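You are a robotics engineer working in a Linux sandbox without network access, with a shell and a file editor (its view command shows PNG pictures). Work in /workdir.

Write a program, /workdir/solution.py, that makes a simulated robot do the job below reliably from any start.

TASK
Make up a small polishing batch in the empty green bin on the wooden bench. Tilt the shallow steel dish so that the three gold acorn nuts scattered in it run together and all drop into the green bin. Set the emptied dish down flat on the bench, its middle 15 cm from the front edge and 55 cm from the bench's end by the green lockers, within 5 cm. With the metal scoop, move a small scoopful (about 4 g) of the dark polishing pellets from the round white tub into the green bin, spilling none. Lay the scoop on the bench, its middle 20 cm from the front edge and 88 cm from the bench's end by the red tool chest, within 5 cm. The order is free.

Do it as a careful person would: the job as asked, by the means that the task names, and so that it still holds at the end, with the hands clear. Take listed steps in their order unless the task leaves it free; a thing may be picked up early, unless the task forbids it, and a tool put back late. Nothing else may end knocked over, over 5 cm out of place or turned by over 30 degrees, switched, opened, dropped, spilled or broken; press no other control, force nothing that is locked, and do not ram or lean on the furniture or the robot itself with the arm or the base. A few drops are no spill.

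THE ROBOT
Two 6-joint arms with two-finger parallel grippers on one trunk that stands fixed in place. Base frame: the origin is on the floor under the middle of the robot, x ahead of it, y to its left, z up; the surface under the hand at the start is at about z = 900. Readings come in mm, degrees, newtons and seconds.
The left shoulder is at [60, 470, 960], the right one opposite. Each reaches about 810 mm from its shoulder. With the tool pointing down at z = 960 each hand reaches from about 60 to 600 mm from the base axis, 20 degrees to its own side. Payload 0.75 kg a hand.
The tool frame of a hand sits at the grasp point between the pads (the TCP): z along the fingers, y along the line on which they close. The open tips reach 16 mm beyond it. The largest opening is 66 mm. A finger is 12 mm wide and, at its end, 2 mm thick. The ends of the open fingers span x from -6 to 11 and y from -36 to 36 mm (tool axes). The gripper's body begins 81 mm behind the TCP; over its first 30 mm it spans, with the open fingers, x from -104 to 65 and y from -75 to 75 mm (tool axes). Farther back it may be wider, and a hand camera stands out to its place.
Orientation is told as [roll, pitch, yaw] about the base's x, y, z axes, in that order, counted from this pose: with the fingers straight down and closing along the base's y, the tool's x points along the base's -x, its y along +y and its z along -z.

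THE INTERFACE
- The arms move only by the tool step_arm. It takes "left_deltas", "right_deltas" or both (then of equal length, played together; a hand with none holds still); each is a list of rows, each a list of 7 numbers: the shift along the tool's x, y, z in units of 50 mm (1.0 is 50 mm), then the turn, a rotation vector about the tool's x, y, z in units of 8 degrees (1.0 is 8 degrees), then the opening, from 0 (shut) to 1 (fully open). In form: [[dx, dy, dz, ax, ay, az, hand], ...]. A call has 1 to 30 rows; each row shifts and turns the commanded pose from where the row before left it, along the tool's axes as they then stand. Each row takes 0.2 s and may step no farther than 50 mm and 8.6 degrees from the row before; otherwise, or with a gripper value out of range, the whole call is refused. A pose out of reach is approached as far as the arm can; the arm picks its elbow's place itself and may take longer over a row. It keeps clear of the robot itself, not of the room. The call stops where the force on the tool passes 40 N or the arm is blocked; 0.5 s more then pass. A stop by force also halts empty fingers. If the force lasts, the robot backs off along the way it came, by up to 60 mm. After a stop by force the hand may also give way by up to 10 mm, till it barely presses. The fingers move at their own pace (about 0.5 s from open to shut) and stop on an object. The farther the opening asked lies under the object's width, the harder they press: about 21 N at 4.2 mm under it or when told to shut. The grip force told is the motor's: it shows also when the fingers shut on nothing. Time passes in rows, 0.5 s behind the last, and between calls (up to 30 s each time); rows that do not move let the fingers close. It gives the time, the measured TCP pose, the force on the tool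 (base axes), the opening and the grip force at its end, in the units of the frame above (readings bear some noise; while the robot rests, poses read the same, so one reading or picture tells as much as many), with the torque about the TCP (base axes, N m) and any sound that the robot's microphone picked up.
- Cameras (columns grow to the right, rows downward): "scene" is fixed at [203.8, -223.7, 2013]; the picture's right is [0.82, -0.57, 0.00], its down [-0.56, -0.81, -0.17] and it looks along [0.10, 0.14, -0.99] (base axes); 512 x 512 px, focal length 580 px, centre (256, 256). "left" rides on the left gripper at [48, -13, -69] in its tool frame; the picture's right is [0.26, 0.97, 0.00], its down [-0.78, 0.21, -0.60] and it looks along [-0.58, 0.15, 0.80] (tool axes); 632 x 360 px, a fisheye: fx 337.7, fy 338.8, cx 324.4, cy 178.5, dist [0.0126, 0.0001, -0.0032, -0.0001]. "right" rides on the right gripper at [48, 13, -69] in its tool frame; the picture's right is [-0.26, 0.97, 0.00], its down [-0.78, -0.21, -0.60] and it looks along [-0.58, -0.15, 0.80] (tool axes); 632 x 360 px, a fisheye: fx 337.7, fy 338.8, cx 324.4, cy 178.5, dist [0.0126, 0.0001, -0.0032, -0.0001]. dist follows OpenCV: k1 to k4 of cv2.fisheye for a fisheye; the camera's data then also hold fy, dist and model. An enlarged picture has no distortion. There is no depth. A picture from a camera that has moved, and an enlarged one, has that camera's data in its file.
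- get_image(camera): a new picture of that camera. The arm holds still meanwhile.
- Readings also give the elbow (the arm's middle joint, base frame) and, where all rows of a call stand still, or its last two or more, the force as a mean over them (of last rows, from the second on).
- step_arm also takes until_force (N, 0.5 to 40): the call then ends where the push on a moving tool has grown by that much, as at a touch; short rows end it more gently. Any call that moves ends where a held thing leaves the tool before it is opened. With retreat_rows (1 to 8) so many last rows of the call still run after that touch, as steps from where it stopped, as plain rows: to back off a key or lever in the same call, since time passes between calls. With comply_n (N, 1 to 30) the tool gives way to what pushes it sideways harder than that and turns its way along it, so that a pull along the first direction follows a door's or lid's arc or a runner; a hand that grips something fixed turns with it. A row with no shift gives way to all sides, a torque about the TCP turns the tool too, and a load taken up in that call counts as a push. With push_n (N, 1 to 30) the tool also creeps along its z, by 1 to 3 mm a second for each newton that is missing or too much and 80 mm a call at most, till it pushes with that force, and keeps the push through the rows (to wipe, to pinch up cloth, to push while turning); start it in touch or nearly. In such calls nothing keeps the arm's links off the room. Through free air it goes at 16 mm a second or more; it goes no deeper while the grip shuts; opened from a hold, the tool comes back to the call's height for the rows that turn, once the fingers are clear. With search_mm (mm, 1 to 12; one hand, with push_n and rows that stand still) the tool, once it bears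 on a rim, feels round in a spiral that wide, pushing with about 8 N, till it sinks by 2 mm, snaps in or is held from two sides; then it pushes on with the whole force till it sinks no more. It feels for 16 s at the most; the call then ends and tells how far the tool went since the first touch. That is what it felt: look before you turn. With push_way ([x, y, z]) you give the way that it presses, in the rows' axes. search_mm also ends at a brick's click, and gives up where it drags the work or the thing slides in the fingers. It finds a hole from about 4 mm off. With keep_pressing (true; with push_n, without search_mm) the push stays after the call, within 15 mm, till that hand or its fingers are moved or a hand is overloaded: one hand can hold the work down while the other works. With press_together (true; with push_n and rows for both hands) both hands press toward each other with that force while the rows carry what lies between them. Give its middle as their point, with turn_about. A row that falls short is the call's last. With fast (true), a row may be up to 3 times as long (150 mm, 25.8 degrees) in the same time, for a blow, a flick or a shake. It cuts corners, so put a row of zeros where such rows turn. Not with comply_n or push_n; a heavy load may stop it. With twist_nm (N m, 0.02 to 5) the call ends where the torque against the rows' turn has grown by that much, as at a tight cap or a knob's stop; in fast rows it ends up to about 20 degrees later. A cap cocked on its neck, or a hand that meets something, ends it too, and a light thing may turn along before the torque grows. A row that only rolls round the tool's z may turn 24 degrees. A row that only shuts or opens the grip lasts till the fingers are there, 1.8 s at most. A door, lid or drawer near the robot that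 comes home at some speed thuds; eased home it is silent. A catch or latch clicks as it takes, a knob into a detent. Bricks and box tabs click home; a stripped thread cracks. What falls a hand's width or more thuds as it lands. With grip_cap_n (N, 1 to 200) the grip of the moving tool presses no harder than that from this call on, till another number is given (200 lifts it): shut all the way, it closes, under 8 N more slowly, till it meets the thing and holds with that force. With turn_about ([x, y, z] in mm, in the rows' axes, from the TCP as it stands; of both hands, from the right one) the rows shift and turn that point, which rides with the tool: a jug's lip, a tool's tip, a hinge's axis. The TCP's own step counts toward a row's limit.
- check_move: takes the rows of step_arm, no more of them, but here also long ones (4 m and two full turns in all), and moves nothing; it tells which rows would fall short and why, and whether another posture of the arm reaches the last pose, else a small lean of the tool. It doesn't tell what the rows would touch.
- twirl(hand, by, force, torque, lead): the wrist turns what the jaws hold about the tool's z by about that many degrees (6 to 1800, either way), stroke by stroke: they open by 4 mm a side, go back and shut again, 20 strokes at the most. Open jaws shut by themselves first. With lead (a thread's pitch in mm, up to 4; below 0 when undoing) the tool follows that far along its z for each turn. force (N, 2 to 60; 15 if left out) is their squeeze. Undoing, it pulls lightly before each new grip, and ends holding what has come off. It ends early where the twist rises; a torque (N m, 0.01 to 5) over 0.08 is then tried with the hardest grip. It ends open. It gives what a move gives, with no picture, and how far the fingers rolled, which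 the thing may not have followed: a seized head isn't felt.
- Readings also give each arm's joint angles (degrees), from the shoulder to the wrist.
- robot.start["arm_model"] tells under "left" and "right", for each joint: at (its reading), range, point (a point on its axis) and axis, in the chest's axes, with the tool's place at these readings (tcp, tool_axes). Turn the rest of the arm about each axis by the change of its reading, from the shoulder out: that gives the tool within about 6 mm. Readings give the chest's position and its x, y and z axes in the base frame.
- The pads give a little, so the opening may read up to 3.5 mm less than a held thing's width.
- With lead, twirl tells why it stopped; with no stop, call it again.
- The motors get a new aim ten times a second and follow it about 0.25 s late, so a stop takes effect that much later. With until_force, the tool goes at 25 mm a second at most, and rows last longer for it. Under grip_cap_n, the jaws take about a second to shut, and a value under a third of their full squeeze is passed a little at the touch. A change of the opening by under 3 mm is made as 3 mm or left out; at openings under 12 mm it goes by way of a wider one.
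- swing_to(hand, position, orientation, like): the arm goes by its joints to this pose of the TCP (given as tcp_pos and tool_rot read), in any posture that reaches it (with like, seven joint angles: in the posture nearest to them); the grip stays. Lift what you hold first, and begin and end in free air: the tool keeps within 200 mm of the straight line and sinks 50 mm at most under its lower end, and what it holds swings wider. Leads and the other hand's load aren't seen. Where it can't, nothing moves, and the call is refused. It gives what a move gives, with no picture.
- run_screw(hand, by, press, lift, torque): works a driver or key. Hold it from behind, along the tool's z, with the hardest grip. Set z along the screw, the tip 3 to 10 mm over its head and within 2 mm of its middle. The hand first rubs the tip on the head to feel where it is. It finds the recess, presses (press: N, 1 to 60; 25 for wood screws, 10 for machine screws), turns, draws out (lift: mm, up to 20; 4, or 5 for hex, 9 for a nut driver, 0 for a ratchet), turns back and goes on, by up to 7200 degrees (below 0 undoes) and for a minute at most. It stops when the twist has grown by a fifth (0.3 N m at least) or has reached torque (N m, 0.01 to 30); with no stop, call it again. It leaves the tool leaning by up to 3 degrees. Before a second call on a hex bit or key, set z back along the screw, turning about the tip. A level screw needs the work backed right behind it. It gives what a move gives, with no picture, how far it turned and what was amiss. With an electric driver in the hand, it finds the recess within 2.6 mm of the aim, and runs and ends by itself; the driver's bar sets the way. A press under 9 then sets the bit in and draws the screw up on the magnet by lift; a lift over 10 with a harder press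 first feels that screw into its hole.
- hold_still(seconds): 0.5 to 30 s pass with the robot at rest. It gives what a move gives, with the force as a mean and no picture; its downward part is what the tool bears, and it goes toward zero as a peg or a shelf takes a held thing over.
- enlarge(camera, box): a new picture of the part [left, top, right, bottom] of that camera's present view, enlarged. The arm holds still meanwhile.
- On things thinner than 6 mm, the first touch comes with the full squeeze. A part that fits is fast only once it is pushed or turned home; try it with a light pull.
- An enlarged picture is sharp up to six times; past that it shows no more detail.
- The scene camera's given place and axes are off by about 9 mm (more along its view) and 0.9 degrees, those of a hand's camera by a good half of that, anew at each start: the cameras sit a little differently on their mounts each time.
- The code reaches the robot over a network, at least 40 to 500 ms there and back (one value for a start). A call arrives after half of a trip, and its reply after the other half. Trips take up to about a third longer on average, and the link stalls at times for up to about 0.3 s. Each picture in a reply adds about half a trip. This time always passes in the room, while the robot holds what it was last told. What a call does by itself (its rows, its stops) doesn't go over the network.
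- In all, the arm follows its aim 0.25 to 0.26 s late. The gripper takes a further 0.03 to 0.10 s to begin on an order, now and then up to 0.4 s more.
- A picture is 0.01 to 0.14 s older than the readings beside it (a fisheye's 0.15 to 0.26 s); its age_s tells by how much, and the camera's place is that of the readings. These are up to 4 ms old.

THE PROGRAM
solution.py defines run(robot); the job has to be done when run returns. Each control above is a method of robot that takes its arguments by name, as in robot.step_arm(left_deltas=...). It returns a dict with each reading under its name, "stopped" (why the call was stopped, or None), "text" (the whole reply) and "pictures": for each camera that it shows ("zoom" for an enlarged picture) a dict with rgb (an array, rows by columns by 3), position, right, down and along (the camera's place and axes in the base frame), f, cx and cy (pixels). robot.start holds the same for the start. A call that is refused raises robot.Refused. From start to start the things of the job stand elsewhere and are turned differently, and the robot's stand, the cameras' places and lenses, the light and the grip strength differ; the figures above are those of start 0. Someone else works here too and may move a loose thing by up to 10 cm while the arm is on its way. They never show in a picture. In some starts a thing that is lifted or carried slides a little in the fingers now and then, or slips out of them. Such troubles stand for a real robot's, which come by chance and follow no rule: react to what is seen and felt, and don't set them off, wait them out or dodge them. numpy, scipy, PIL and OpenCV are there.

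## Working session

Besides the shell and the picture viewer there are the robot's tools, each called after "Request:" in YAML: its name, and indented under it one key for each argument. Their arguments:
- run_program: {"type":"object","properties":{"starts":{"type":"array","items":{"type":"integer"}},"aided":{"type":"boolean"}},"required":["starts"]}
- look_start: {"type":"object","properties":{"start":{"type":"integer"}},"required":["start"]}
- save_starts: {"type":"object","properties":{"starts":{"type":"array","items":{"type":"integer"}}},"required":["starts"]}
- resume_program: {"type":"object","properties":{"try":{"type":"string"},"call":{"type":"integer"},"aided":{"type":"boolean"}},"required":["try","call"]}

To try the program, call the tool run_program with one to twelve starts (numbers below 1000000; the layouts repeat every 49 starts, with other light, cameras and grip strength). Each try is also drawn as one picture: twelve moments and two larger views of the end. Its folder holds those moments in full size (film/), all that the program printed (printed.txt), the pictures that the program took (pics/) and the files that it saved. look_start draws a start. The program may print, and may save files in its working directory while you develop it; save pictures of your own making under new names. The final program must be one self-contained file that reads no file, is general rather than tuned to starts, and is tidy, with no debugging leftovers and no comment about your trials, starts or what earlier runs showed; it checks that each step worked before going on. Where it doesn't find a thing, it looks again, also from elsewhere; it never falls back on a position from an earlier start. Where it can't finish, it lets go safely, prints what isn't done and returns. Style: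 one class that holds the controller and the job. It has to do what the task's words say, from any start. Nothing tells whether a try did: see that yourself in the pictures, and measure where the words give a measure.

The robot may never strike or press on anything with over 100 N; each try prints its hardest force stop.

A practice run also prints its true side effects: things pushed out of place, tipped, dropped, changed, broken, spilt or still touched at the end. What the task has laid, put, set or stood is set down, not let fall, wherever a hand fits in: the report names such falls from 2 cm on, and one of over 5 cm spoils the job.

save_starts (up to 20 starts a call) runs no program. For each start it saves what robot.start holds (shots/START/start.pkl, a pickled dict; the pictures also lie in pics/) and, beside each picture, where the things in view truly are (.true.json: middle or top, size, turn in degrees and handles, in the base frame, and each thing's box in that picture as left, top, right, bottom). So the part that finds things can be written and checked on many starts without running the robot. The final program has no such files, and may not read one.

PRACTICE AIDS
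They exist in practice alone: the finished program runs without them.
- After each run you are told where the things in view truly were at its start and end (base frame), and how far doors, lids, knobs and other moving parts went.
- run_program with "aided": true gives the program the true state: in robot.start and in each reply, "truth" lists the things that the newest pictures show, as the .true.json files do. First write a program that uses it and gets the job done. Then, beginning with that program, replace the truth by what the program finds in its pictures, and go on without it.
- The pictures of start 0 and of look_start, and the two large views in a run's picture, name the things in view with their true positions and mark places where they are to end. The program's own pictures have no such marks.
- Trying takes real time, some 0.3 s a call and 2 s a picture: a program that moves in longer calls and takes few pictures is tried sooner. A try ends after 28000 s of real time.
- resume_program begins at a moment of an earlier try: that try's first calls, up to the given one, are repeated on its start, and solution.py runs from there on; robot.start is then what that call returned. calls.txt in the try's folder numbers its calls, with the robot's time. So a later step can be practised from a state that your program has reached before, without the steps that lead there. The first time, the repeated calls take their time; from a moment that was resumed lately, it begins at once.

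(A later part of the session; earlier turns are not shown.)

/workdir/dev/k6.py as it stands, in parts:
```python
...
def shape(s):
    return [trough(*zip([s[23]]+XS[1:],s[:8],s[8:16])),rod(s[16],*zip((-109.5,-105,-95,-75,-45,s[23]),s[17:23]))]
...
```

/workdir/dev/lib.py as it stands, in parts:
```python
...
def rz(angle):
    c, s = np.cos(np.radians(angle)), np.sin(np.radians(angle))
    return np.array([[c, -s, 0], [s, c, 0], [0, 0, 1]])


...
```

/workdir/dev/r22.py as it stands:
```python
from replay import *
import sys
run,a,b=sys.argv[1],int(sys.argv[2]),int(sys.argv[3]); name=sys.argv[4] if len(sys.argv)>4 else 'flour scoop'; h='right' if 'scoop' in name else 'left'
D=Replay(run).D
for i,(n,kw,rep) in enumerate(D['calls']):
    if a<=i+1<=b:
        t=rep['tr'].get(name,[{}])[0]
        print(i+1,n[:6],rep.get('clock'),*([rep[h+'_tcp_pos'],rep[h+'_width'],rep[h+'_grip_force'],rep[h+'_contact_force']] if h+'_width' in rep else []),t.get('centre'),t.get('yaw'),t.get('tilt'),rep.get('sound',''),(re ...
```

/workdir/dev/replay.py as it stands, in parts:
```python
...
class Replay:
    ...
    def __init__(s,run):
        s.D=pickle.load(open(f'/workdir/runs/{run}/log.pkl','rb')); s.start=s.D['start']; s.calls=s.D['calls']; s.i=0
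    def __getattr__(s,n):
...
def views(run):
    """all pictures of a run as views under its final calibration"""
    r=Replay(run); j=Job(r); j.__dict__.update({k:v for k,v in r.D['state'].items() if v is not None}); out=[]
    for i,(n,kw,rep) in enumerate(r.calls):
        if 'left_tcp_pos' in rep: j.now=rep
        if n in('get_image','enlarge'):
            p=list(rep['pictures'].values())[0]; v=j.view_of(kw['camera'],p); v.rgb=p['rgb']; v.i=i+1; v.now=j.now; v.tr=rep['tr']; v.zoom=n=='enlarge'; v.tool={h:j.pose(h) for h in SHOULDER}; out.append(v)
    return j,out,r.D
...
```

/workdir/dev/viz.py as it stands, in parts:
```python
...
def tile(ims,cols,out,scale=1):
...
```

Request:
run_program:
  starts: [102,107,115,117,118,120,121,123,124,127,128,129]
  aided: true

```text
start 102: the program ran to its end; ended at 336 s after 155 calls; force stops 0; side effects: none; picture: runs/038_start102/film.png
truly, at the start (base frame, mm): parts dish middle [370.0, 200.0, 912.0], turned 0.0 degrees; finished bin middle [389.0, 54.0, 930.0], turned -91.0 degrees; tarnished acorn nut middle [340.0, 220.0, 919.0], turned 0.0 degrees; tarnished acorn nut middle [370.0, 175.0, 919.0], turned 0.0 degrees; tarnished acorn nut middle [400.0, 220.0, 919.0], turned 0.0 degrees; main bench top top [630.0, -200.0, 900.0], turned -90.0 degrees; flour scoop middle [333.0, -329.0, 921.0], turned -16.0 degrees; tub of tumbling media middle [339.0, -138.0, 940.0], turned 10.0 degrees; idle screw middle [549.0, -350.0, 970.0], turned to 0.0 degrees (shut 0.0, open 180.0); carburettor top middle [600.0, -350.0, 1025.0], turned -90.0 degrees; new spark plug middle [590.0, 460.0, 944.0], turned 0.0 degrees; used spark plug middle [590.0, 420.0, 944.0], turned 0.0 degrees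; horn fuse middle [600.0, -514.0, 937.0], turned -90.0 degrees; sooty spark plug middle [590.0, 380.0, 944.0], turned 0.0 degrees; choke knob middle [628.0, -388.0, 998.0], slid to -0.0 (shut 0.0, open 15.0); lamp fuse middle [600.0, -560.0, 937.0], turned -90.0 degrees
truly, at the end (base frame, mm): parts dish middle [386.0, 301.0, 912.0], turned 11.0 degrees; finished bin middle [380.0, 49.0, 930.0], turned -90.0 degrees; tarnished acorn nut middle [351.0, 12.0, 918.0], turned -44.0 degrees; tarnished acorn nut middle [365.0, 49.0, 917.0], turned 133.0 degrees; tarnished acorn nut middle [437.0, 86.0, 919.0], turned 180.0 degrees; main bench top top [630.0, -200.0, 900.0], turned -90.0 degrees; flour scoop middle [446.0, -386.0, 921.0], turned 75.0 degrees; tub of tumbling media middle [339.0, -138.0, 940.0], turned 10.0 degrees
truly, parts that move: idle screw turns from 0 (shut) to 180 (open) degrees: 0 at the start, 0 to 0 on the way, 0 at the end; choke knob slides from 0 (shut) to 15 (open) mm: -0 at the start, -0 to -0 on the way, -0 at the end; remote button slides from 0 (shut) to 5 (open) mm: -0 at the start, -0 to -0 on the way, -0 at the end; fuse drawer slides from 0 (shut) to 304 (open) mm: 0 at the start, 0 to 0 on the way, 0 at the end; supply switch turns from 0 (shut) to 50 (open) degrees: -0 at the start, -0 to -0 on the way, -0 at the end; bearing drawer slides from 0 (shut) to 304 (open) mm: 0 at the start, 0 to 0 on the way, 0 at the end; voltage dial turns from 0 (shut) to 180 (open) degrees: 0 at the start, 0 to 0 on the way, 0 at the end; relay drawer slides from 0 (shut) to 304 (open) mm: 0 at the start, 0 to 0 on the way, 0 at the end
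pel 0; p14 a203; p2 a257; tip bin; #100 pel 7; dish nuts 3; #142 dish nuts 0; bin nuts 4;

start 107: the program ran to its end; ended at 443 s after 228 calls; force stops 0; side effects: none; picture: runs/038_start107/film.png
truly, at the start (base frame, mm): parts dish middle [470.0, 200.0, 912.0], turned 0.0 degrees; finished bin middle [430.0, 33.0, 930.0], turned -82.0 degrees; tarnished acorn nut middle [440.0, 220.0, 919.0], turned 0.0 degrees; tarnished acorn nut middle [470.0, 175.0, 919.0], turned 0.0 degrees; tarnished acorn nut middle [500.0, 220.0, 919.0], turned 0.0 degrees; flour scoop middle [521.0, -349.0, 921.0], turned -32.0 degrees; tub of tumbling media middle [448.0, -153.0, 940.0], turned 95.0 degrees; idle screw middle [649.0, -350.0, 970.0], turned to 0.0 degrees (shut 0.0, open 180.0); bearing drawer middle [490.0, -444.0, 767.0], slid to 0.0 (shut 0.0, open 304.0); relay drawer middle [490.0, 533.0, 767.0], slid to 0.0 (shut 0.0, open 304.0); carburettor top middle [700.0, -350.0, 1025.0], turned -90.0 degrees; new spark plug middle [690.0, 460.0, 944.0], turned 0.0 degrees; used spark plug middle [690.0, 420.0, 944.0], turned 0.0 degrees
truly, at the end (base frame, mm): parts dish middle [478.0, 299.0, 912.0], turned 0.0 degrees; finished bin middle [427.0, 31.0, 930.0], turned -83.0 degrees; tarnished acorn nut middle [379.0, -13.0, 919.0], turned 148.0 degrees; tarnished acorn nut middle [397.0, 60.0, 919.0], turned -63.0 degrees; tarnished acorn nut middle [434.0, 67.0, 919.0], turned -166.0 degrees; flour scoop middle [527.0, -366.0, 921.0], turned -151.0 degrees; tub of tumbling media middle [448.0, -153.0, 940.0], turned 95.0 degrees
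truly, parts that move: idle screw turns from 0 (shut) to 180 (open) degrees: 0 at the start, 0 to 0 on the way, 0 at the end; bearing drawer slides from 0 (shut) to 304 (open) mm: 0 at the start, 0 to 0 on the way, 0 at the end; relay drawer slides from 0 (shut) to 304 (open) mm: 0 at the start, 0 to 0 on the way, 0 at the end; choke knob slides from 0 (shut) to 15 (open) mm: -0 at the start, -0 to -0 on the way, -0 at the end; fuse drawer slides from 0 (shut) to 304 (open) mm: 0 at the start, 0 to 0 on the way, 0 at the end; voltage dial turns from 0 (shut) to 180 (open) degrees: 0 at the start, 0 to 0 on the way, 0 at the end; supply switch turns from 0 (shut) to 50 (open) degrees: -0 at the start, -0 to -0 on the way, -0 at the end; spark test button slides from 0 (shut) to 5 (open) mm: -0 at the start, -0 to -0 on the way, -0 at the end
pel 0; p14 a79; p9 a160; p5 a235; p1 a200; p6 a195; tip bin; #125 pel 5; p4 a71; tip bin; #175 pel 7; dish nuts 3; #217 dish nuts 0; bin nuts 3;

start 115: the program ran to its end; ended at 325 s after 157 calls; force stops 0; side effects: none; picture: runs/038_start115/film.png
truly, at the start (base frame, mm): parts dish middle [370.0, 150.0, 912.0], turned 0.0 degrees; finished bin middle [370.0, -20.0, 930.0], turned 90.0 degrees; tarnished acorn nut middle [340.0, 170.0, 919.0], turned 0.0 degrees; tarnished acorn nut middle [370.0, 125.0, 919.0], turned 0.0 degrees; tarnished acorn nut middle [400.0, 170.0, 919.0], turned 0.0 degrees; main bench top top [630.0, -250.0, 900.0], turned -90.0 degrees; flour scoop middle [398.0, -365.0, 921.0], turned 155.0 degrees; tub of tumbling media middle [382.0, -182.0, 940.0], turned -3.0 degrees; new spark plug middle [590.0, 410.0, 944.0], turned 0.0 degrees; used spark plug middle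 [590.0, 370.0, 944.0], turned 0.0 degrees; hex bolt middle [530.0, 650.0, 924.0], turned 17.0 degrees; sooty spark plug middle [590.0, 330.0, 944.0], turned 0.0 degrees; fitted spark plug middle [600.0, -115.0, 1001.0], turned -90.0 degrees; spark plug rack middle [590.0, 350.0, 912.0], turned -90.0 degrees; relay drawer middle [390.0, 483.0, 767.0], slid to 0.0 (shut 0.0, open 304.0); idle screw middle [549.0, -400.0, 970.0], turned to 0.0 degrees (shut 0.0, open 180.0)
truly, at the end (base frame, mm): parts dish middle [381.0, 249.0, 912.0], turned 0.0 degrees; finished bin middle [351.0, -39.0, 930.0], turned 94.0 degrees; tarnished acorn nut middle [335.0, -53.0, 922.0], turned -88.0 degrees; tarnished acorn nut middle [397.0, -3.0, 917.0], turned 172.0 degrees; tarnished acorn nut middle [366.0, -9.0, 917.0], turned -104.0 degrees; flour scoop middle [440.0, -413.0, 921.0], turned -134.0 degrees; tub of tumbling media middle [382.0, -182.0, 940.0], turned -3.0 degrees
truly, parts that move: relay drawer slides from 0 (shut) to 304 (open) mm: 0 at the start, 0 to 0 on the way, 0 at the end; idle screw turns from 0 (shut) to 180 (open) degrees: 0 at the start, 0 to 0 on the way, 0 at the end; choke knob slides from 0 (shut) to 15 (open) mm: -0 at the start, -0 to -0 on the way, -0 at the end; bearing drawer slides from 0 (shut) to 304 (open) mm: 0 at the start, 0 to 0 on the way, 0 at the end; remote button slides from 0 (shut) to 5 (open) mm: -0 at the start, -0 to -0 on the way, -0 at the end; supply switch turns from 0 (shut) to 50 (open) degrees: -0 at the start, -0 to -0 on the way, -0 at the end; voltage dial turns from 0 (shut) to 180 (open) degrees: 0 at the start, 0 to 0 on the way, 0 at the end; fuse drawer slides from 0 (shut) to 304 (open) mm: 0 at the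 start, 0 to 0 on the way, 0 at the end
pel 0; p14 a115; p7 a260; tip bin; #102 pel 7; dish nuts 3; #144 dish nuts 0; bin nuts 3;

start 117: the program ran to its end; ended at 441 s after 186 calls; force stops 0; side effects: none; picture: runs/038_start117/film.png
truly, at the start (base frame, mm): parts dish middle [420.0, 150.0, 912.0], turned 0.0 degrees; finished bin middle [442.0, -15.0, 930.0], turned -94.0 degrees; tarnished acorn nut middle [390.0, 170.0, 919.0], turned 0.0 degrees; tarnished acorn nut middle [420.0, 125.0, 919.0], turned 0.0 degrees; tarnished acorn nut middle [450.0, 170.0, 919.0], turned 0.0 degrees; main bench top top [680.0, -250.0, 900.0], turned -90.0 degrees; flour scoop middle [484.0, -428.0, 921.0], turned 101.0 degrees; tub of tumbling media middle [404.0, -179.0, 940.0], turned 86.0 degrees; new spark plug middle [640.0, 410.0, 944.0], turned 0.0 degrees; hex bolt middle [580.0, 650.0, 924.0], turned 17.0 degrees; relay drawer middle [440.0, 483.0, 767.0], slid to 0.0 (shut 0.0, open 304.0); used spark plug middle [640.0, 370.0, 944.0], turned 0.0 degrees; sooty spark plug middle [640.0, 330.0, 944.0], turned 0.0 degrees; fitted spark plug middle [650.0, -115.0, 1001.0], turned -90.0 degrees; idle screw middle [599.0, -400.0, 970.0], turned to 0.0 degrees (shut 0.0, open 180.0); spark plug rack middle [640.0, 350.0, 912.0], turned -90.0 degrees
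truly, at the end (base frame, mm): parts dish middle [434.0, 246.0, 912.0], turned 0.0 degrees; finished bin middle [428.0, -40.0, 930.0], turned -82.0 degrees; tarnished acorn nut middle [393.0, -42.0, 919.0], turned -2.0 degrees; tarnished acorn nut middle [423.0, -75.0, 921.0], turned -73.0 degrees; tarnished acorn nut middle [486.0, -64.0, 917.0], turned -139.0 degrees; main bench top top [680.0, -250.0, 900.0], turned -90.0 degrees; flour scoop middle [477.0, -404.0, 921.0], turned -150.0 degrees; tub of tumbling media middle [404.0, -180.0, 940.0], turned 86.0 degrees
truly, parts that move: relay drawer slides from 0 (shut) to 304 (open) mm: 0 at the start, 0 to 0 on the way, 0 at the end; idle screw turns from 0 (shut) to 180 (open) degrees: 0 at the start, 0 to 0 on the way, 0 at the end; choke knob slides from 0 (shut) to 15 (open) mm: -0 at the start, -0 to -0 on the way, -0 at the end; bearing drawer slides from 0 (shut) to 304 (open) mm: 0 at the start, 0 to 0 on the way, 0 at the end; remote button slides from 0 (shut) to 5 (open) mm: -0 at the start, -0 to -0 on the way, -0 at the end; supply switch turns from 0 (shut) to 50 (open) degrees: -0 at the start, -0 to -0 on the way, -0 at the end; voltage dial turns from 0 (shut) to 180 (open) degrees: 0 at the start, 0 to 0 on the way, 0 at the end; fuse drawer slides from 0 (shut) to 304 (open) mm: 0 at the start, 0 to 0 on the way, 0 at the end
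pel 0; #74 p14 a118; p7 a248; tip bin; #131 pel 7; dish nuts 3; #173 dish nuts 0; bin nuts 3;

start 118: the program ran to its end; ended at 293 s after 152 calls; force stops 0; side effects: none; picture: runs/038_start118/film.png
truly, at the start (base frame, mm): parts dish middle [470.0, 200.0, 912.0], turned 0.0 degrees; finished bin middle [493.0, 34.0, 930.0], turned -94.0 degrees; tarnished acorn nut middle [440.0, 220.0, 919.0], turned 0.0 degrees; tarnished acorn nut middle [470.0, 175.0, 919.0], turned 0.0 degrees; tarnished acorn nut middle [500.0, 220.0, 919.0], turned 0.0 degrees; main bench top top [730.0, -200.0, 900.0], turned -90.0 degrees; flour scoop middle [420.0, -412.0, 921.0], turned -125.0 degrees; tub of tumbling media middle [431.0, -145.0, 940.0], turned 16.0 degrees; idle screw middle [649.0, -350.0, 970.0], turned to 0.0 degrees (shut 0.0, open 180.0); bearing drawer middle [490.0, -444.0, 767.0], slid to 0.0 (shut 0.0, open 304.0); carburettor top middle [700.0, -350.0, 1025.0], turned -90.0 degrees; relay drawer middle [490.0, 533.0, 767.0], slid to 0.0 (shut 0.0, open 304.0); new spark plug middle [690.0, 460.0, 944.0], turned 0.0 degrees; used spark plug middle [690.0, 420.0, 944.0], turned 0.0 degrees
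truly, at the end (base frame, mm): parts dish middle [474.0, 298.0, 912.0], turned 0.0 degrees; finished bin middle [488.0, 21.0, 930.0], turned -91.0 degrees; tarnished acorn nut middle [433.0, 52.0, 919.0], turned 125.0 degrees; tarnished acorn nut middle [547.0, 27.0, 919.0], turned 3.0 degrees; tarnished acorn nut middle [470.0, -10.0, 919.0], turned -1.0 degrees; main bench top top [730.0, -200.0, 900.0], turned -90.0 degrees; flour scoop middle [523.0, -358.0, 921.0], turned 64.0 degrees; tub of tumbling media middle [431.0, -145.0, 940.0], turned 16.0 degrees
truly, parts that move: idle screw turns from 0 (shut) to 180 (open) degrees: 0 at the start, 0 to 0 on the way, 0 at the end; bearing drawer slides from 0 (shut) to 304 (open) mm: 0 at the start, 0 to 0 on the way, 0 at the end; relay drawer slides from 0 (shut) to 304 (open) mm: 0 at the start, 0 to 0 on the way, 0 at the end; choke knob slides from 0 (shut) to 15 (open) mm: -0 at the start, -0 to -0 on the way, -0 at the end; fuse drawer slides from 0 (shut) to 304 (open) mm: 0 at the start, 0 to 0 on the way, 0 at the end; supply switch turns from 0 (shut) to 50 (open) degrees: -0 at the start, -0 to -0 on the way, -0 at the end; voltage dial turns from 0 (shut) to 180 (open) degrees: 0 at the start, 0 to 0 on the way, 0 at the end
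pel 0; p14 a141; p6 a330; tip bin; #99 pel 9; dish nuts 3; #141 dish nuts 0; bin nuts 3;

start 120: the program ran to its end; ended at 423 s after 200 calls; force stops 0; side effects: none; picture: runs/038_start120/film.png
truly, at the start (base frame, mm): parts dish middle [420.0, 150.0, 912.0], turned 0.0 degrees; finished bin middle [415.0, 1.0, 930.0], turned -91.0 degrees; tarnished acorn nut middle [390.0, 170.0, 919.0], turned 0.0 degrees; tarnished acorn nut middle [420.0, 125.0, 919.0], turned 0.0 degrees; tarnished acorn nut middle [450.0, 170.0, 919.0], turned 0.0 degrees; main bench top top [680.0, -250.0, 900.0], turned -90.0 degrees; flour scoop middle [444.0, -502.0, 921.0], turned -141.0 degrees; tub of tumbling media middle [376.0, -187.0, 940.0], turned 85.0 degrees; idle screw middle [599.0, -400.0, 970.0], turned to 0.0 degrees (shut 0.0, open 180.0); carburettor top middle [650.0, -400.0, 1025.0], turned -90.0 degrees; new spark plug middle [640.0, 410.0, 944.0], turned 0.0 degrees; hex bolt middle [580.0, 650.0, 924.0], turned 17.0 degrees; choke knob middle [678.0, -438.0, 998.0], slid to -0.0 (shut 0.0, open 15.0); relay drawer middle [440.0, 483.0, 767.0], slid to 0.0 (shut 0.0, open 304.0); bearing drawer middle [440.0, -494.0, 767.0], slid to 0.0 (shut 0.0, open 304.0); carburettor middle [656.0, -400.0, 957.0], turned -90.0 degrees
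truly, at the end (base frame, mm): parts dish middle [434.0, 246.0, 912.0], turned 0.0 degrees; finished bin middle [420.0, -11.0, 930.0], turned -86.0 degrees; tarnished acorn nut middle [393.0, -47.0, 917.0], turned 46.0 degrees; tarnished acorn nut middle [476.0, 9.0, 917.0], turned -117.0 degrees; tarnished acorn nut middle [483.0, -22.0, 917.0], turned 132.0 degrees; main bench top top [680.0, -250.0, 900.0], turned -90.0 degrees; flour scoop middle [481.0, -417.0, 921.0], turned -149.0 degrees; tub of tumbling media middle [376.0, -187.0, 940.0], turned 85.0 degrees
truly, parts that move: idle screw turns from 0 (shut) to 180 (open) degrees: 0 at the start, 0 to 0 on the way, 0 at the end; choke knob slides from 0 (shut) to 15 (open) mm: -0 at the start, -0 to -0 on the way, -0 at the end; relay drawer slides from 0 (shut) to 304 (open) mm: 0 at the start, 0 to 0 on the way, 0 at the end; bearing drawer slides from 0 (shut) to 304 (open) mm: 0 at the start, 0 to 0 on the way, 0 at the end; supply switch turns from 0 (shut) to 50 (open) degrees: -0 at the start, -0 to -0 on the way, -0 at the end; fuse drawer slides from 0 (shut) to 304 (open) mm: 0 at the start, 0 to 0 on the way, 0 at the end; voltage dial turns from 0 (shut) to 180 (open) degrees: 0 at the start, 0 to 0 on the way, 0 at the end
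pel 0; Interrupted: the scoop has been moved
#65 pel 0; p14 a114; p7 a181; p4 a164; p8 a249; tip bin; #145 pel 7; dish nuts 3; #187 dish nuts 0; bin nuts 3;

start 121: the program ran to its end; ended at 302 s after 144 calls; force stops 0; side effects: none; picture: runs/038_start121/film.png
truly, at the start (base frame, mm): parts dish middle [420.0, 200.0, 912.0], turned 0.0 degrees; finished bin middle [420.0, 30.0, 930.0], turned 90.0 degrees; tarnished acorn nut middle [390.0, 220.0, 919.0], turned 0.0 degrees; tarnished acorn nut middle [420.0, 175.0, 919.0], turned 0.0 degrees; tarnished acorn nut middle [450.0, 220.0, 919.0], turned 0.0 degrees; main bench top top [680.0, -200.0, 900.0], turned -90.0 degrees; flour scoop middle [378.0, -437.0, 921.0], turned -111.0 degrees; tub of tumbling media middle [358.0, -150.0, 940.0], turned 86.0 degrees; idle screw middle [599.0, -350.0, 970.0], turned to 0.0 degrees (shut 0.0, open 180.0); carburettor top middle [650.0, -350.0, 1025.0], turned -90.0 degrees; new spark plug middle [640.0, 460.0, 944.0], turned 0.0 degrees; used spark plug middle [640.0, 420.0, 944.0], turned 0.0 degrees; horn fuse middle [650.0, -514.0, 937.0], turned -90.0 degrees; sooty spark plug middle [640.0, 380.0, 944.0], turned 0.0 degrees; bearing drawer middle [440.0, -444.0, 767.0], slid to 0.0 (shut 0.0, open 304.0); choke knob middle [678.0, -388.0, 998.0], slid to -0.0 (shut 0.0, open 15.0)
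truly, at the end (base frame, mm): parts dish middle [430.0, 297.0, 912.0], turned 0.0 degrees; finished bin middle [416.0, 15.0, 930.0], turned 96.0 degrees; tarnished acorn nut middle [357.0, 10.0, 917.0], turned 73.0 degrees; tarnished acorn nut middle [391.0, 46.0, 919.0], turned -85.0 degrees; tarnished acorn nut middle [472.0, 56.0, 919.0], turned -69.0 degrees; main bench top top [680.0, -200.0, 900.0], turned -90.0 degrees; flour scoop middle [480.0, -370.0, 921.0], turned -149.0 degrees; tub of tumbling media middle [358.0, -150.0, 940.0], turned 86.0 degrees
truly, parts that move: idle screw turns from 0 (shut) to 180 (open) degrees: 0 at the start, 0 to 0 on the way, 0 at the end; bearing drawer slides from 0 (shut) to 304 (open) mm: 0 at the start, 0 to 0 on the way, 0 at the end; choke knob slides from 0 (shut) to 15 (open) mm: -0 at the start, -0 to -0 on the way, -0 at the end; relay drawer slides from 0 (shut) to 304 (open) mm: 0 at the start, 0 to 0 on the way, 0 at the end; fuse drawer slides from 0 (shut) to 304 (open) mm: 0 at the start, 0 to 0 on the way, 0 at the end; supply switch turns from 0 (shut) to 50 (open) degrees: -0 at the start, -0 to -0 on the way, -0 at the end; voltage dial turns from 0 (shut) to 180 (open) degrees: 0 at the start, 0 to 0 on the way, 0 at the end; spark test button slides from 0 (shut) to 5 (open) mm: -0 at the start, -0 to -0 on the way, -0 at the end
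pel 0; p14 a258; tip bin; #91 pel 7; dish nuts 3; #133 dish nuts 0; bin nuts 3;

start 123: the program ran to its end; ended at 383 s after 178 calls; force stops 0; side effects: none; picture: runs/038_start123/film.png
truly, at the start (base frame, mm): parts dish middle [420.0, 200.0, 912.0], turned 0.0 degrees; finished bin middle [420.0, 30.0, 930.0], turned 90.0 degrees; tarnished acorn nut middle [390.0, 220.0, 919.0], turned 0.0 degrees; tarnished acorn nut middle [420.0, 175.0, 919.0], turned 0.0 degrees; tarnished acorn nut middle [450.0, 220.0, 919.0], turned 0.0 degrees; main bench top top [680.0, -200.0, 900.0], turned -90.0 degrees; flour scoop middle [431.0, -416.0, 921.0], turned -120.0 degrees; tub of tumbling media middle [433.0, -139.0, 940.0], turned 88.0 degrees; idle screw middle [599.0, -350.0, 970.0], turned to 0.0 degrees (shut 0.0, open 180.0); carburettor top middle [650.0, -350.0, 1025.0], turned -90.0 degrees; new spark plug middle [640.0, 460.0, 944.0], turned 0.0 degrees; used spark plug middle [640.0, 420.0, 944.0], turned 0.0 degrees; horn fuse middle [650.0, -514.0, 937.0], turned -90.0 degrees; sooty spark plug middle [640.0, 380.0, 944.0], turned 0.0 degrees; bearing drawer middle [440.0, -444.0, 767.0], slid to 0.0 (shut 0.0, open 304.0); choke knob middle [678.0, -388.0, 998.0], slid to -0.0 (shut 0.0, open 15.0)
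truly, at the end (base frame, mm): parts dish middle [430.0, 295.0, 912.0], turned 0.0 degrees; finished bin middle [417.0, 27.0, 930.0], turned 90.0 degrees; tarnished acorn nut middle [363.0, 7.0, 919.0], turned -156.0 degrees; tarnished acorn nut middle [381.0, 35.0, 917.0], turned 29.0 degrees; tarnished acorn nut middle [401.0, 1.0, 917.0], turned -110.0 degrees; main bench top top [680.0, -200.0, 900.0], turned -90.0 degrees; flour scoop middle [481.0, -363.0, 921.0], turned -149.0 degrees; tub of tumbling media middle [433.0, -139.0, 940.0], turned 88.0 degrees
truly, parts that move: idle screw turns from 0 (shut) to 180 (open) degrees: 0 at the start, 0 to 0 on the way, 0 at the end; bearing drawer slides from 0 (shut) to 304 (open) mm: 0 at the start, 0 to 0 on the way, 0 at the end; choke knob slides from 0 (shut) to 15 (open) mm: -0 at the start, -0 to -0 on the way, -0 at the end; relay drawer slides from 0 (shut) to 304 (open) mm: 0 at the start, 0 to 0 on the way, 0 at the end; fuse drawer slides from 0 (shut) to 304 (open) mm: 0 at the start, 0 to 0 on the way, 0 at the end; supply switch turns from 0 (shut) to 50 (open) degrees: -0 at the start, -0 to -0 on the way, -0 at the end; voltage dial turns from 0 (shut) to 180 (open) degrees: 0 at the start, 0 to 0 on the way, 0 at the end
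pel 0; p14 a158; p5 a197; p3 a212; p5 a243; p6 a331; tip bin; #125 pel 10; dish nuts 3; #167 dish nuts 0; bin nuts 3;

start 124: the program ran to its end; ended at 420 s after 202 calls; force stops 0; side effects: none; picture: runs/038_start124/film.png
truly, at the start (base frame, mm): parts dish middle [420.0, 200.0, 912.0], turned 0.0 degrees; finished bin middle [407.0, 39.0, 930.0], turned -82.0 degrees; tarnished acorn nut middle [390.0, 220.0, 919.0], turned 0.0 degrees; tarnished acorn nut middle [420.0, 175.0, 919.0], turned 0.0 degrees; tarnished acorn nut middle [450.0, 220.0, 919.0], turned 0.0 degrees; main bench top top [680.0, -200.0, 900.0], turned -90.0 degrees; flour scoop middle [439.0, -405.0, 921.0], turned -37.0 degrees; tub of tumbling media middle [429.0, -151.0, 940.0], turned 95.0 degrees; idle screw middle [599.0, -350.0, 970.0], turned to 0.0 degrees (shut 0.0, open 180.0); carburettor top middle [650.0, -350.0, 1025.0], turned -90.0 degrees; new spark plug middle [640.0, 460.0, 944.0], turned 0.0 degrees; used spark plug middle [640.0, 420.0, 944.0], turned 0.0 degrees; horn fuse middle [650.0, -514.0, 937.0], turned -90.0 degrees; sooty spark plug middle [640.0, 380.0, 944.0], turned 0.0 degrees; bearing drawer middle [440.0, -444.0, 767.0], slid to 0.0 (shut 0.0, open 304.0); choke knob middle [678.0, -388.0, 998.0], slid to -0.0 (shut 0.0, open 15.0)
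truly, at the end (base frame, mm): parts dish middle [426.0, 297.0, 912.0], turned 5.0 degrees; finished bin middle [400.0, 31.0, 930.0], turned -83.0 degrees; tarnished acorn nut middle [346.0, 3.0, 919.0], turned -163.0 degrees; tarnished acorn nut middle [435.0, 5.0, 919.0], turned -58.0 degrees; tarnished acorn nut middle [384.0, -1.0, 917.0], turned 7.0 degrees; main bench top top [680.0, -200.0, 900.0], turned -90.0 degrees; flour scoop middle [484.0, -366.0, 921.0], turned -149.0 degrees; tub of tumbling media middle [429.0, -151.0, 940.0], turned 95.0 degrees
truly, parts that move: idle screw turns from 0 (shut) to 180 (open) degrees: 0 at the start, 0 to 0 on the way, 0 at the end; bearing drawer slides from 0 (shut) to 304 (open) mm: 0 at the start, 0 to 0 on the way, 0 at the end; choke knob slides from 0 (shut) to 15 (open) mm: -0 at the start, -0 to -0 on the way, -0 at the end; relay drawer slides from 0 (shut) to 304 (open) mm: 0 at the start, 0 to 0 on the way, 0 at the end; supply switch turns from 0 (shut) to 50 (open) degrees: -0 at the start, -0 to -0 on the way, -0 at the end; fuse drawer slides from 0 (shut) to 304 (open) mm: 0 at the start, 0 to 0 on the way, 0 at the end; voltage dial turns from 0 (shut) to 180 (open) degrees: 0 at the start, 0 to 0 on the way, 0 at the end
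pel 0; Interrupted: the scoop has been moved
#63 pel 0; p14 a71; p10 a163; p5 a218; p2 a204; p5 a249; tip bin; #149 pel 7; dish nuts 3; STOP 185 row 8 (left hand): the held thing left the tool; the comman
Interrupted: the dish is not in the hand
#189 dish nuts 0; bin nuts 3;

start 127: the program ran to its end; ended at 512 s after 233 calls; force stops 0; side effects: none; picture: runs/038_start127/film.png
truly, at the start (base frame, mm): parts dish middle [370.0, 250.0, 912.0], turned 0.0 degrees; finished bin middle [370.0, 80.0, 930.0], turned 90.0 degrees; tarnished acorn nut middle [340.0, 270.0, 919.0], turned 0.0 degrees; tarnished acorn nut middle [370.0, 225.0, 919.0], turned 0.0 degrees; tarnished acorn nut middle [400.0, 270.0, 919.0], turned 0.0 degrees; main bench top top [630.0, -150.0, 900.0], turned -90.0 degrees; flour scoop middle [304.0, -340.0, 921.0], turned -60.0 degrees; tub of tumbling media middle [370.0, -77.0, 940.0], turned 93.0 degrees; idle screw middle [549.0, -300.0, 970.0], turned to 0.0 degrees (shut 0.0, open 180.0); used spark plug middle [590.0, 470.0, 944.0], turned 0.0 degrees; sooty spark plug middle [590.0, 430.0, 944.0], turned 0.0 degrees; new spark plug middle [590.0, 510.0, 944.0], turned 0.0 degrees; carburettor top middle [600.0, -300.0, 1025.0], turned -90.0 degrees; horn fuse middle [600.0, -464.0, 937.0], turned -90.0 degrees; lamp fuse middle [600.0, -510.0, 937.0], turned -90.0 degrees; fan fuse middle [600.0, -556.0, 937.0], turned -90.0 degrees
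truly, at the end (base frame, mm): parts dish middle [384.0, 338.0, 912.0], turned 0.0 degrees; finished bin middle [362.0, 77.0, 930.0], turned 89.0 degrees; tarnished acorn nut middle [300.0, 41.0, 919.0], turned 159.0 degrees; tarnished acorn nut middle [396.0, 93.0, 919.0], turned -102.0 degrees; tarnished acorn nut middle [355.0, 50.0, 919.0], turned -29.0 degrees; main bench top top [630.0, -150.0, 900.0], turned -90.0 degrees; flour scoop middle [429.0, -322.0, 921.0], turned 150.0 degrees; tub of tumbling media middle [370.0, -77.0, 940.0], turned 93.0 degrees
truly, parts that move: idle screw turns from 0 (shut) to 180 (open) degrees: 0 at the start, 0 to 0 on the way, 0 at the end; choke knob slides from 0 (shut) to 15 (open) mm: -0 at the start, -0 to -0 on the way, -0 at the end; bearing drawer slides from 0 (shut) to 304 (open) mm: 0 at the start, 0 to 0 on the way, 0 at the end; remote button slides from 0 (shut) to 5 (open) mm: -0 at the start, -0 to -0 on the way, -0 at the end; fuse drawer slides from 0 (shut) to 304 (open) mm: 0 at the start, 0 to 0 on the way, 0 at the end; supply switch turns from 0 (shut) to 50 (open) degrees: -0 at the start, -0 to -0 on the way, -0 at the end; voltage dial turns from 0 (shut) to 180 (open) degrees: 0 at the start, 0 to 0 on the way, 0 at the end; relay drawer slides from 0 (shut) to 304 (open) mm: 0 at the start, 0 to 0 on the way, 0 at the end
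pel 0; p14 a31; p15 a71; p10 a74; p13 a71; p16 a145; tip bin; #127 pel 4; p6 a137; tip bin; #180 pel 8; dish nuts 3; #222 dish nuts 0; bin nuts 3;

start 128: the program ran to its end; ended at 355 s after 160 calls; force stops 0; side effects: none; picture: runs/038_start128/film.png
truly, at the start (base frame, mm): parts dish middle [470.0, 150.0, 912.0], turned 0.0 degrees; finished bin middle [460.0, 4.0, 930.0], turned 88.0 degrees; tarnished acorn nut middle [440.0, 170.0, 919.0], turned 0.0 degrees; tarnished acorn nut middle [470.0, 125.0, 919.0], turned 0.0 degrees; tarnished acorn nut middle [500.0, 170.0, 919.0], turned 0.0 degrees; main bench top top [730.0, -250.0, 900.0], turned -90.0 degrees; flour scoop middle [488.0, -485.0, 921.0], turned 68.0 degrees; tub of tumbling media middle [458.0, -190.0, 940.0], turned -172.0 degrees; idle screw middle [649.0, -400.0, 970.0], turned to 0.0 degrees (shut 0.0, open 180.0); carburettor top middle [700.0, -400.0, 1025.0], turned -90.0 degrees; relay drawer middle [490.0, 483.0, 767.0], slid to 0.0 (shut 0.0, open 304.0); bearing drawer middle [490.0, -494.0, 767.0], slid to 0.0 (shut 0.0, open 304.0); hex bolt middle [630.0, 650.0, 924.0], turned 17.0 degrees; new spark plug middle [690.0, 410.0, 944.0], turned 0.0 degrees
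truly, at the end (base frame, mm): parts dish middle [481.0, 245.0, 912.0], turned 0.0 degrees; finished bin middle [460.0, -4.0, 930.0], turned 89.0 degrees; tarnished acorn nut middle [399.0, -33.0, 917.0], turned 37.0 degrees; tarnished acorn nut middle [458.0, 21.0, 917.0], turned -50.0 degrees; tarnished acorn nut middle [427.0, -31.0, 917.0], turned -145.0 degrees; main bench top top [730.0, -250.0, 900.0], turned -90.0 degrees; flour scoop middle [530.0, -417.0, 921.0], turned 180.0 degrees; tub of tumbling media middle [458.0, -190.0, 940.0], turned -172.0 degrees
truly, parts that move: idle screw turns from 0 (shut) to 180 (open) degrees: 0 at the start, 0 to 0 on the way, 0 at the end; relay drawer slides from 0 (shut) to 304 (open) mm: 0 at the start, 0 to 0 on the way, 0 at the end; bearing drawer slides from 0 (shut) to 304 (open) mm: 0 at the start, 0 to 0 on the way, 0 at the end; choke knob slides from 0 (shut) to 15 (open) mm: -0 at the start, -0 to -0 on the way, -0 at the end; voltage dial turns from 0 (shut) to 180 (open) degrees: 0 at the start, 0 to 0 on the way, 0 at the end; fuse drawer slides from 0 (shut) to 304 (open) mm: 0 at the start, 0 to 0 on the way, 0 at the end; supply switch turns from 0 (shut) to 50 (open) degrees: -0 at the start, -0 to -0 on the way, -0 at the end
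pel 0; p14 a31; p15 a142; p6 a290; tip bin; #107 pel 9; dish nuts 3; #149 dish nuts 0; bin nuts 3;

start 129: the program ran to its end; ended at 513 s after 238 calls; force stops 0; side effects: none; picture: runs/038_start129/film.png
truly, at the start (base frame, mm): parts dish middle [420.0, 200.0, 912.0], turned 0.0 degrees; finished bin middle [420.0, 30.0, 930.0], turned 90.0 degrees; tarnished acorn nut middle [390.0, 220.0, 919.0], turned 0.0 degrees; tarnished acorn nut middle [420.0, 175.0, 919.0], turned 0.0 degrees; tarnished acorn nut middle [450.0, 220.0, 919.0], turned 0.0 degrees; main bench top top [680.0, -200.0, 900.0], turned -90.0 degrees; flour scoop middle [439.0, -360.0, 921.0], turned -100.0 degrees; tub of tumbling media middle [341.0, -142.0, 940.0], turned 87.0 degrees; idle screw middle [599.0, -350.0, 970.0], turned to 0.0 degrees (shut 0.0, open 180.0); carburettor top middle [650.0, -350.0, 1025.0], turned -90.0 degrees; new spark plug middle [640.0, 460.0, 944.0], turned 0.0 degrees; used spark plug middle [640.0, 420.0, 944.0], turned 0.0 degrees; sooty spark plug middle [640.0, 380.0, 944.0], turned 0.0 degrees; horn fuse middle [650.0, -514.0, 937.0], turned -90.0 degrees; bearing drawer middle [440.0, -444.0, 767.0], slid to 0.0 (shut 0.0, open 304.0); choke knob middle [678.0, -388.0, 998.0], slid to -0.0 (shut 0.0, open 15.0)
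truly, at the end (base frame, mm): parts dish middle [436.0, 295.0, 912.0], turned 0.0 degrees; finished bin middle [417.0, 28.0, 930.0], turned 91.0 degrees; tarnished acorn nut middle [394.0, -10.0, 921.0], turned -54.0 degrees; tarnished acorn nut middle [384.0, 28.0, 919.0], turned 60.0 degrees; tarnished acorn nut middle [456.0, 15.0, 919.0], turned -86.0 degrees; main bench top top [680.0, -200.0, 900.0], turned -90.0 degrees; flour scoop middle [479.0, -356.0, 921.0], turned -151.0 degrees; tub of tumbling media middle [341.0, -142.0, 940.0], turned 87.0 degrees
truly, parts that move: idle screw turns from 0 (shut) to 180 (open) degrees: 0 at the start, 0 to 0 on the way, 0 at the end; bearing drawer slides from 0 (shut) to 304 (open) mm: 0 at the start, 0 to 0 on the way, 0 at the end; choke knob slides from 0 (shut) to 15 (open) mm: -0 at the start, -0 to -0 on the way, -0 at the end; relay drawer slides from 0 (shut) to 304 (open) mm: 0 at the start, 0 to 0 on the way, 0 at the end; fuse drawer slides from 0 (shut) to 304 (open) mm: 0 at the start, 0 to 0 on the way, 0 at the end; supply switch turns from 0 (shut) to 50 (open) degrees: -0 at the start, -0 to -0 on the way, -0 at the end; voltage dial turns from 0 (shut) to 180 (open) degrees: 0 at the start, 0 to 0 on the way, 0 at the end
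pel 0; STOP 64 row 4 (right hand): the held thing left the tool; the comma
Interrupted: the scoop is not in the hand
#68 pel 0; STOP 92 row 6 (right hand): the held thing left the tool; the comma
Interrupted: the scoop is not in the hand
#96 pel 0; p14 a29; p15 a186; p3 a162; p8 a187; p9 a295; tip bin; #185 pel 11; dish nuts 3; #227 dish nuts 0; bin nuts 3;
```

```bash
cd /workdir/dev; cat > ev.py <<'E'
from replay import *
import sys,glob,os
ims=[]
for run in sorted(os.path.basename(p) for p in glob.glob('/workdir/runs/'+sys.argv[1])):
    D=Replay(run).D; tr={}
    for c in D['calls']: tr.update(c[2]['tr'])
    t0=D['start']['truth']; t0=t0['things'] if isinstance(t0,dict) else t0
    d0=[t for t in t0 if t['name']=='parts dish'][0]['centre']; top=np.array([d0[0]+260,d0[1]-400])
    e=lambda n,g:np.int32(np.array(tr[n][0]['centre'][:2])-g)
    b=tr['finished bin'][0]; inb=[(np.abs((np.array(n['centre'])-b['centre'])@rz(b['yaw']))[:2]<np.array(b['size'][:2])/2).all() for n in tr['tarnished acorn nut']]
    m=[m for m in D['marks'] if m[0].startswith('pel')][-1]
    print(run,'dish',e('parts dish',top+[-250,500]),'scoop',e('flour scoop',top+[-200,-170]),'nuts',sum(inb),m[0])
    k=max(i for i in range(m[1]+1) if D['calls'][i][0]=='enlarge' and D['calls'][i][1]['camera']=='left')
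    im=D['calls'][k][2]['pictures']['zoom']['rgb']; im=np.uint8(255*(im/255.)**.7); w=im.shape[1]; im=np.ascontiguousarray(im[:,int(w*.12):int(w*.88)])
    cv2.putText(im,run[9:]+' '+m[0],(5,25),0,.8,(255,255,0),2); ims.append(im)
if os.path.exists('m.png'): os.remove('m.png')
tile(ims,4,'m.png',0.95)
E
python3 ev.py '038*'; python3 r22.py 038_start124 178 190 'parts dish' | cut -c1-170
```

```text
038_start102 dish [6 1] scoop [ 16 -16] nuts 3 pel 7
038_start107 dish [-2 -1] scoop [-3  4] nuts 3 pel 7
038_start115 dish [ 1 -1] scoop [10  7] nuts 3 pel 7
038_start117 dish [ 4 -4] scoop [-3 16] nuts 3 pel 7
038_start118 dish [-6 -2] scoop [-7 12] nuts 3 pel 9
038_start120 dish [ 4 -4] scoop [1 3] nuts 3 pel 7
038_start121 dish [ 0 -3] scoop [0 0] nuts 3 pel 7
038_start123 dish [ 0 -5] scoop [1 7] nuts 3 pel 10
038_start124 dish [-4 -3] scoop [4 4] nuts 3 pel 7
038_start127 dish [  4 -12] scoop [-1 -2] nuts 3 pel 8
038_start128 dish [ 1 -5] scoop [0 3] nuts 3 pel 9
038_start129 dish [ 6 -5] scoop [-1 14] nuts 3 pel 11
178 step_a 348.0 [359.9, 232.0, 1027.3] 2.3 32.8 [-6.2, 12.9, -8.1] [397.0, 174.0, 1004.0] 31.0 2  
179 get_im None [397.0, 174.0, 1004.0] 31.0 2  
180 get_im None [397.0, 174.0, 1004.0] 31.0 2  
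181 step_a 354.6 [367.7, 77.7, 1132.5] 2.3 32.3 [-6.9, 21.6, -2.9] [416.0, 93.0, 1063.0] -17.0 90  
182 step_a 359.8 [337.0, 8.2, 1110.4] 2.3 32.2 [2.2, -1.3, 2.3] [400.0, 47.0, 1061.0] -39.0 120  
183 step_a 364.3 [360.3, 231.9, 1020.7] 2.3 31.7 [7.1, -14.9, 0.7] [393.0, 172.0, 994.0] 31.0 2  
184 step_a 367.8 [428.5, 372.2, 1112.6] 2.3 31.7 [10.8, -7.7, 4.9] [427.0, 300.0, 1089.0] 1.0 2  
185 step_a 370.5 [429.4, 367.8, 974.9] 0.0 25.0 [0.4, 1.0, 0.4] [426.0, 297.0, 912.0] 5.0 0  stopped in row 8 (left hand): the held thing left the tool; the comman
186 step_a 373.6 [427.4, 371.7, 1113.2] 0.0 25.2 [1.3, 1.5, -8.3] [426.0, 297.0, 912.0] 5.0 0  
187 step_a 374.9 [427.4, 371.6, 1113.7] 30.0 0.1 [2.7, -2.2, -4.0] [426.0, 297.0, 912.0] 5.0 0  
188 step_a 377.1 [420.8, 371.0, 1181.1] 30.0 0.2 [-9.7, 5.0, -10.9] [426.0, 297.0, 912.0] 5.0 0  
189 step_a 381.4 [165.6, 636.1, 1228.6] 30.0 0.0 [2.1, 0.4, -10.0] [426.0, 297.0, 912.0] 5.0 0  
190 enlarg None [426.0, 297.0, 912.0] 5.0 0  
```

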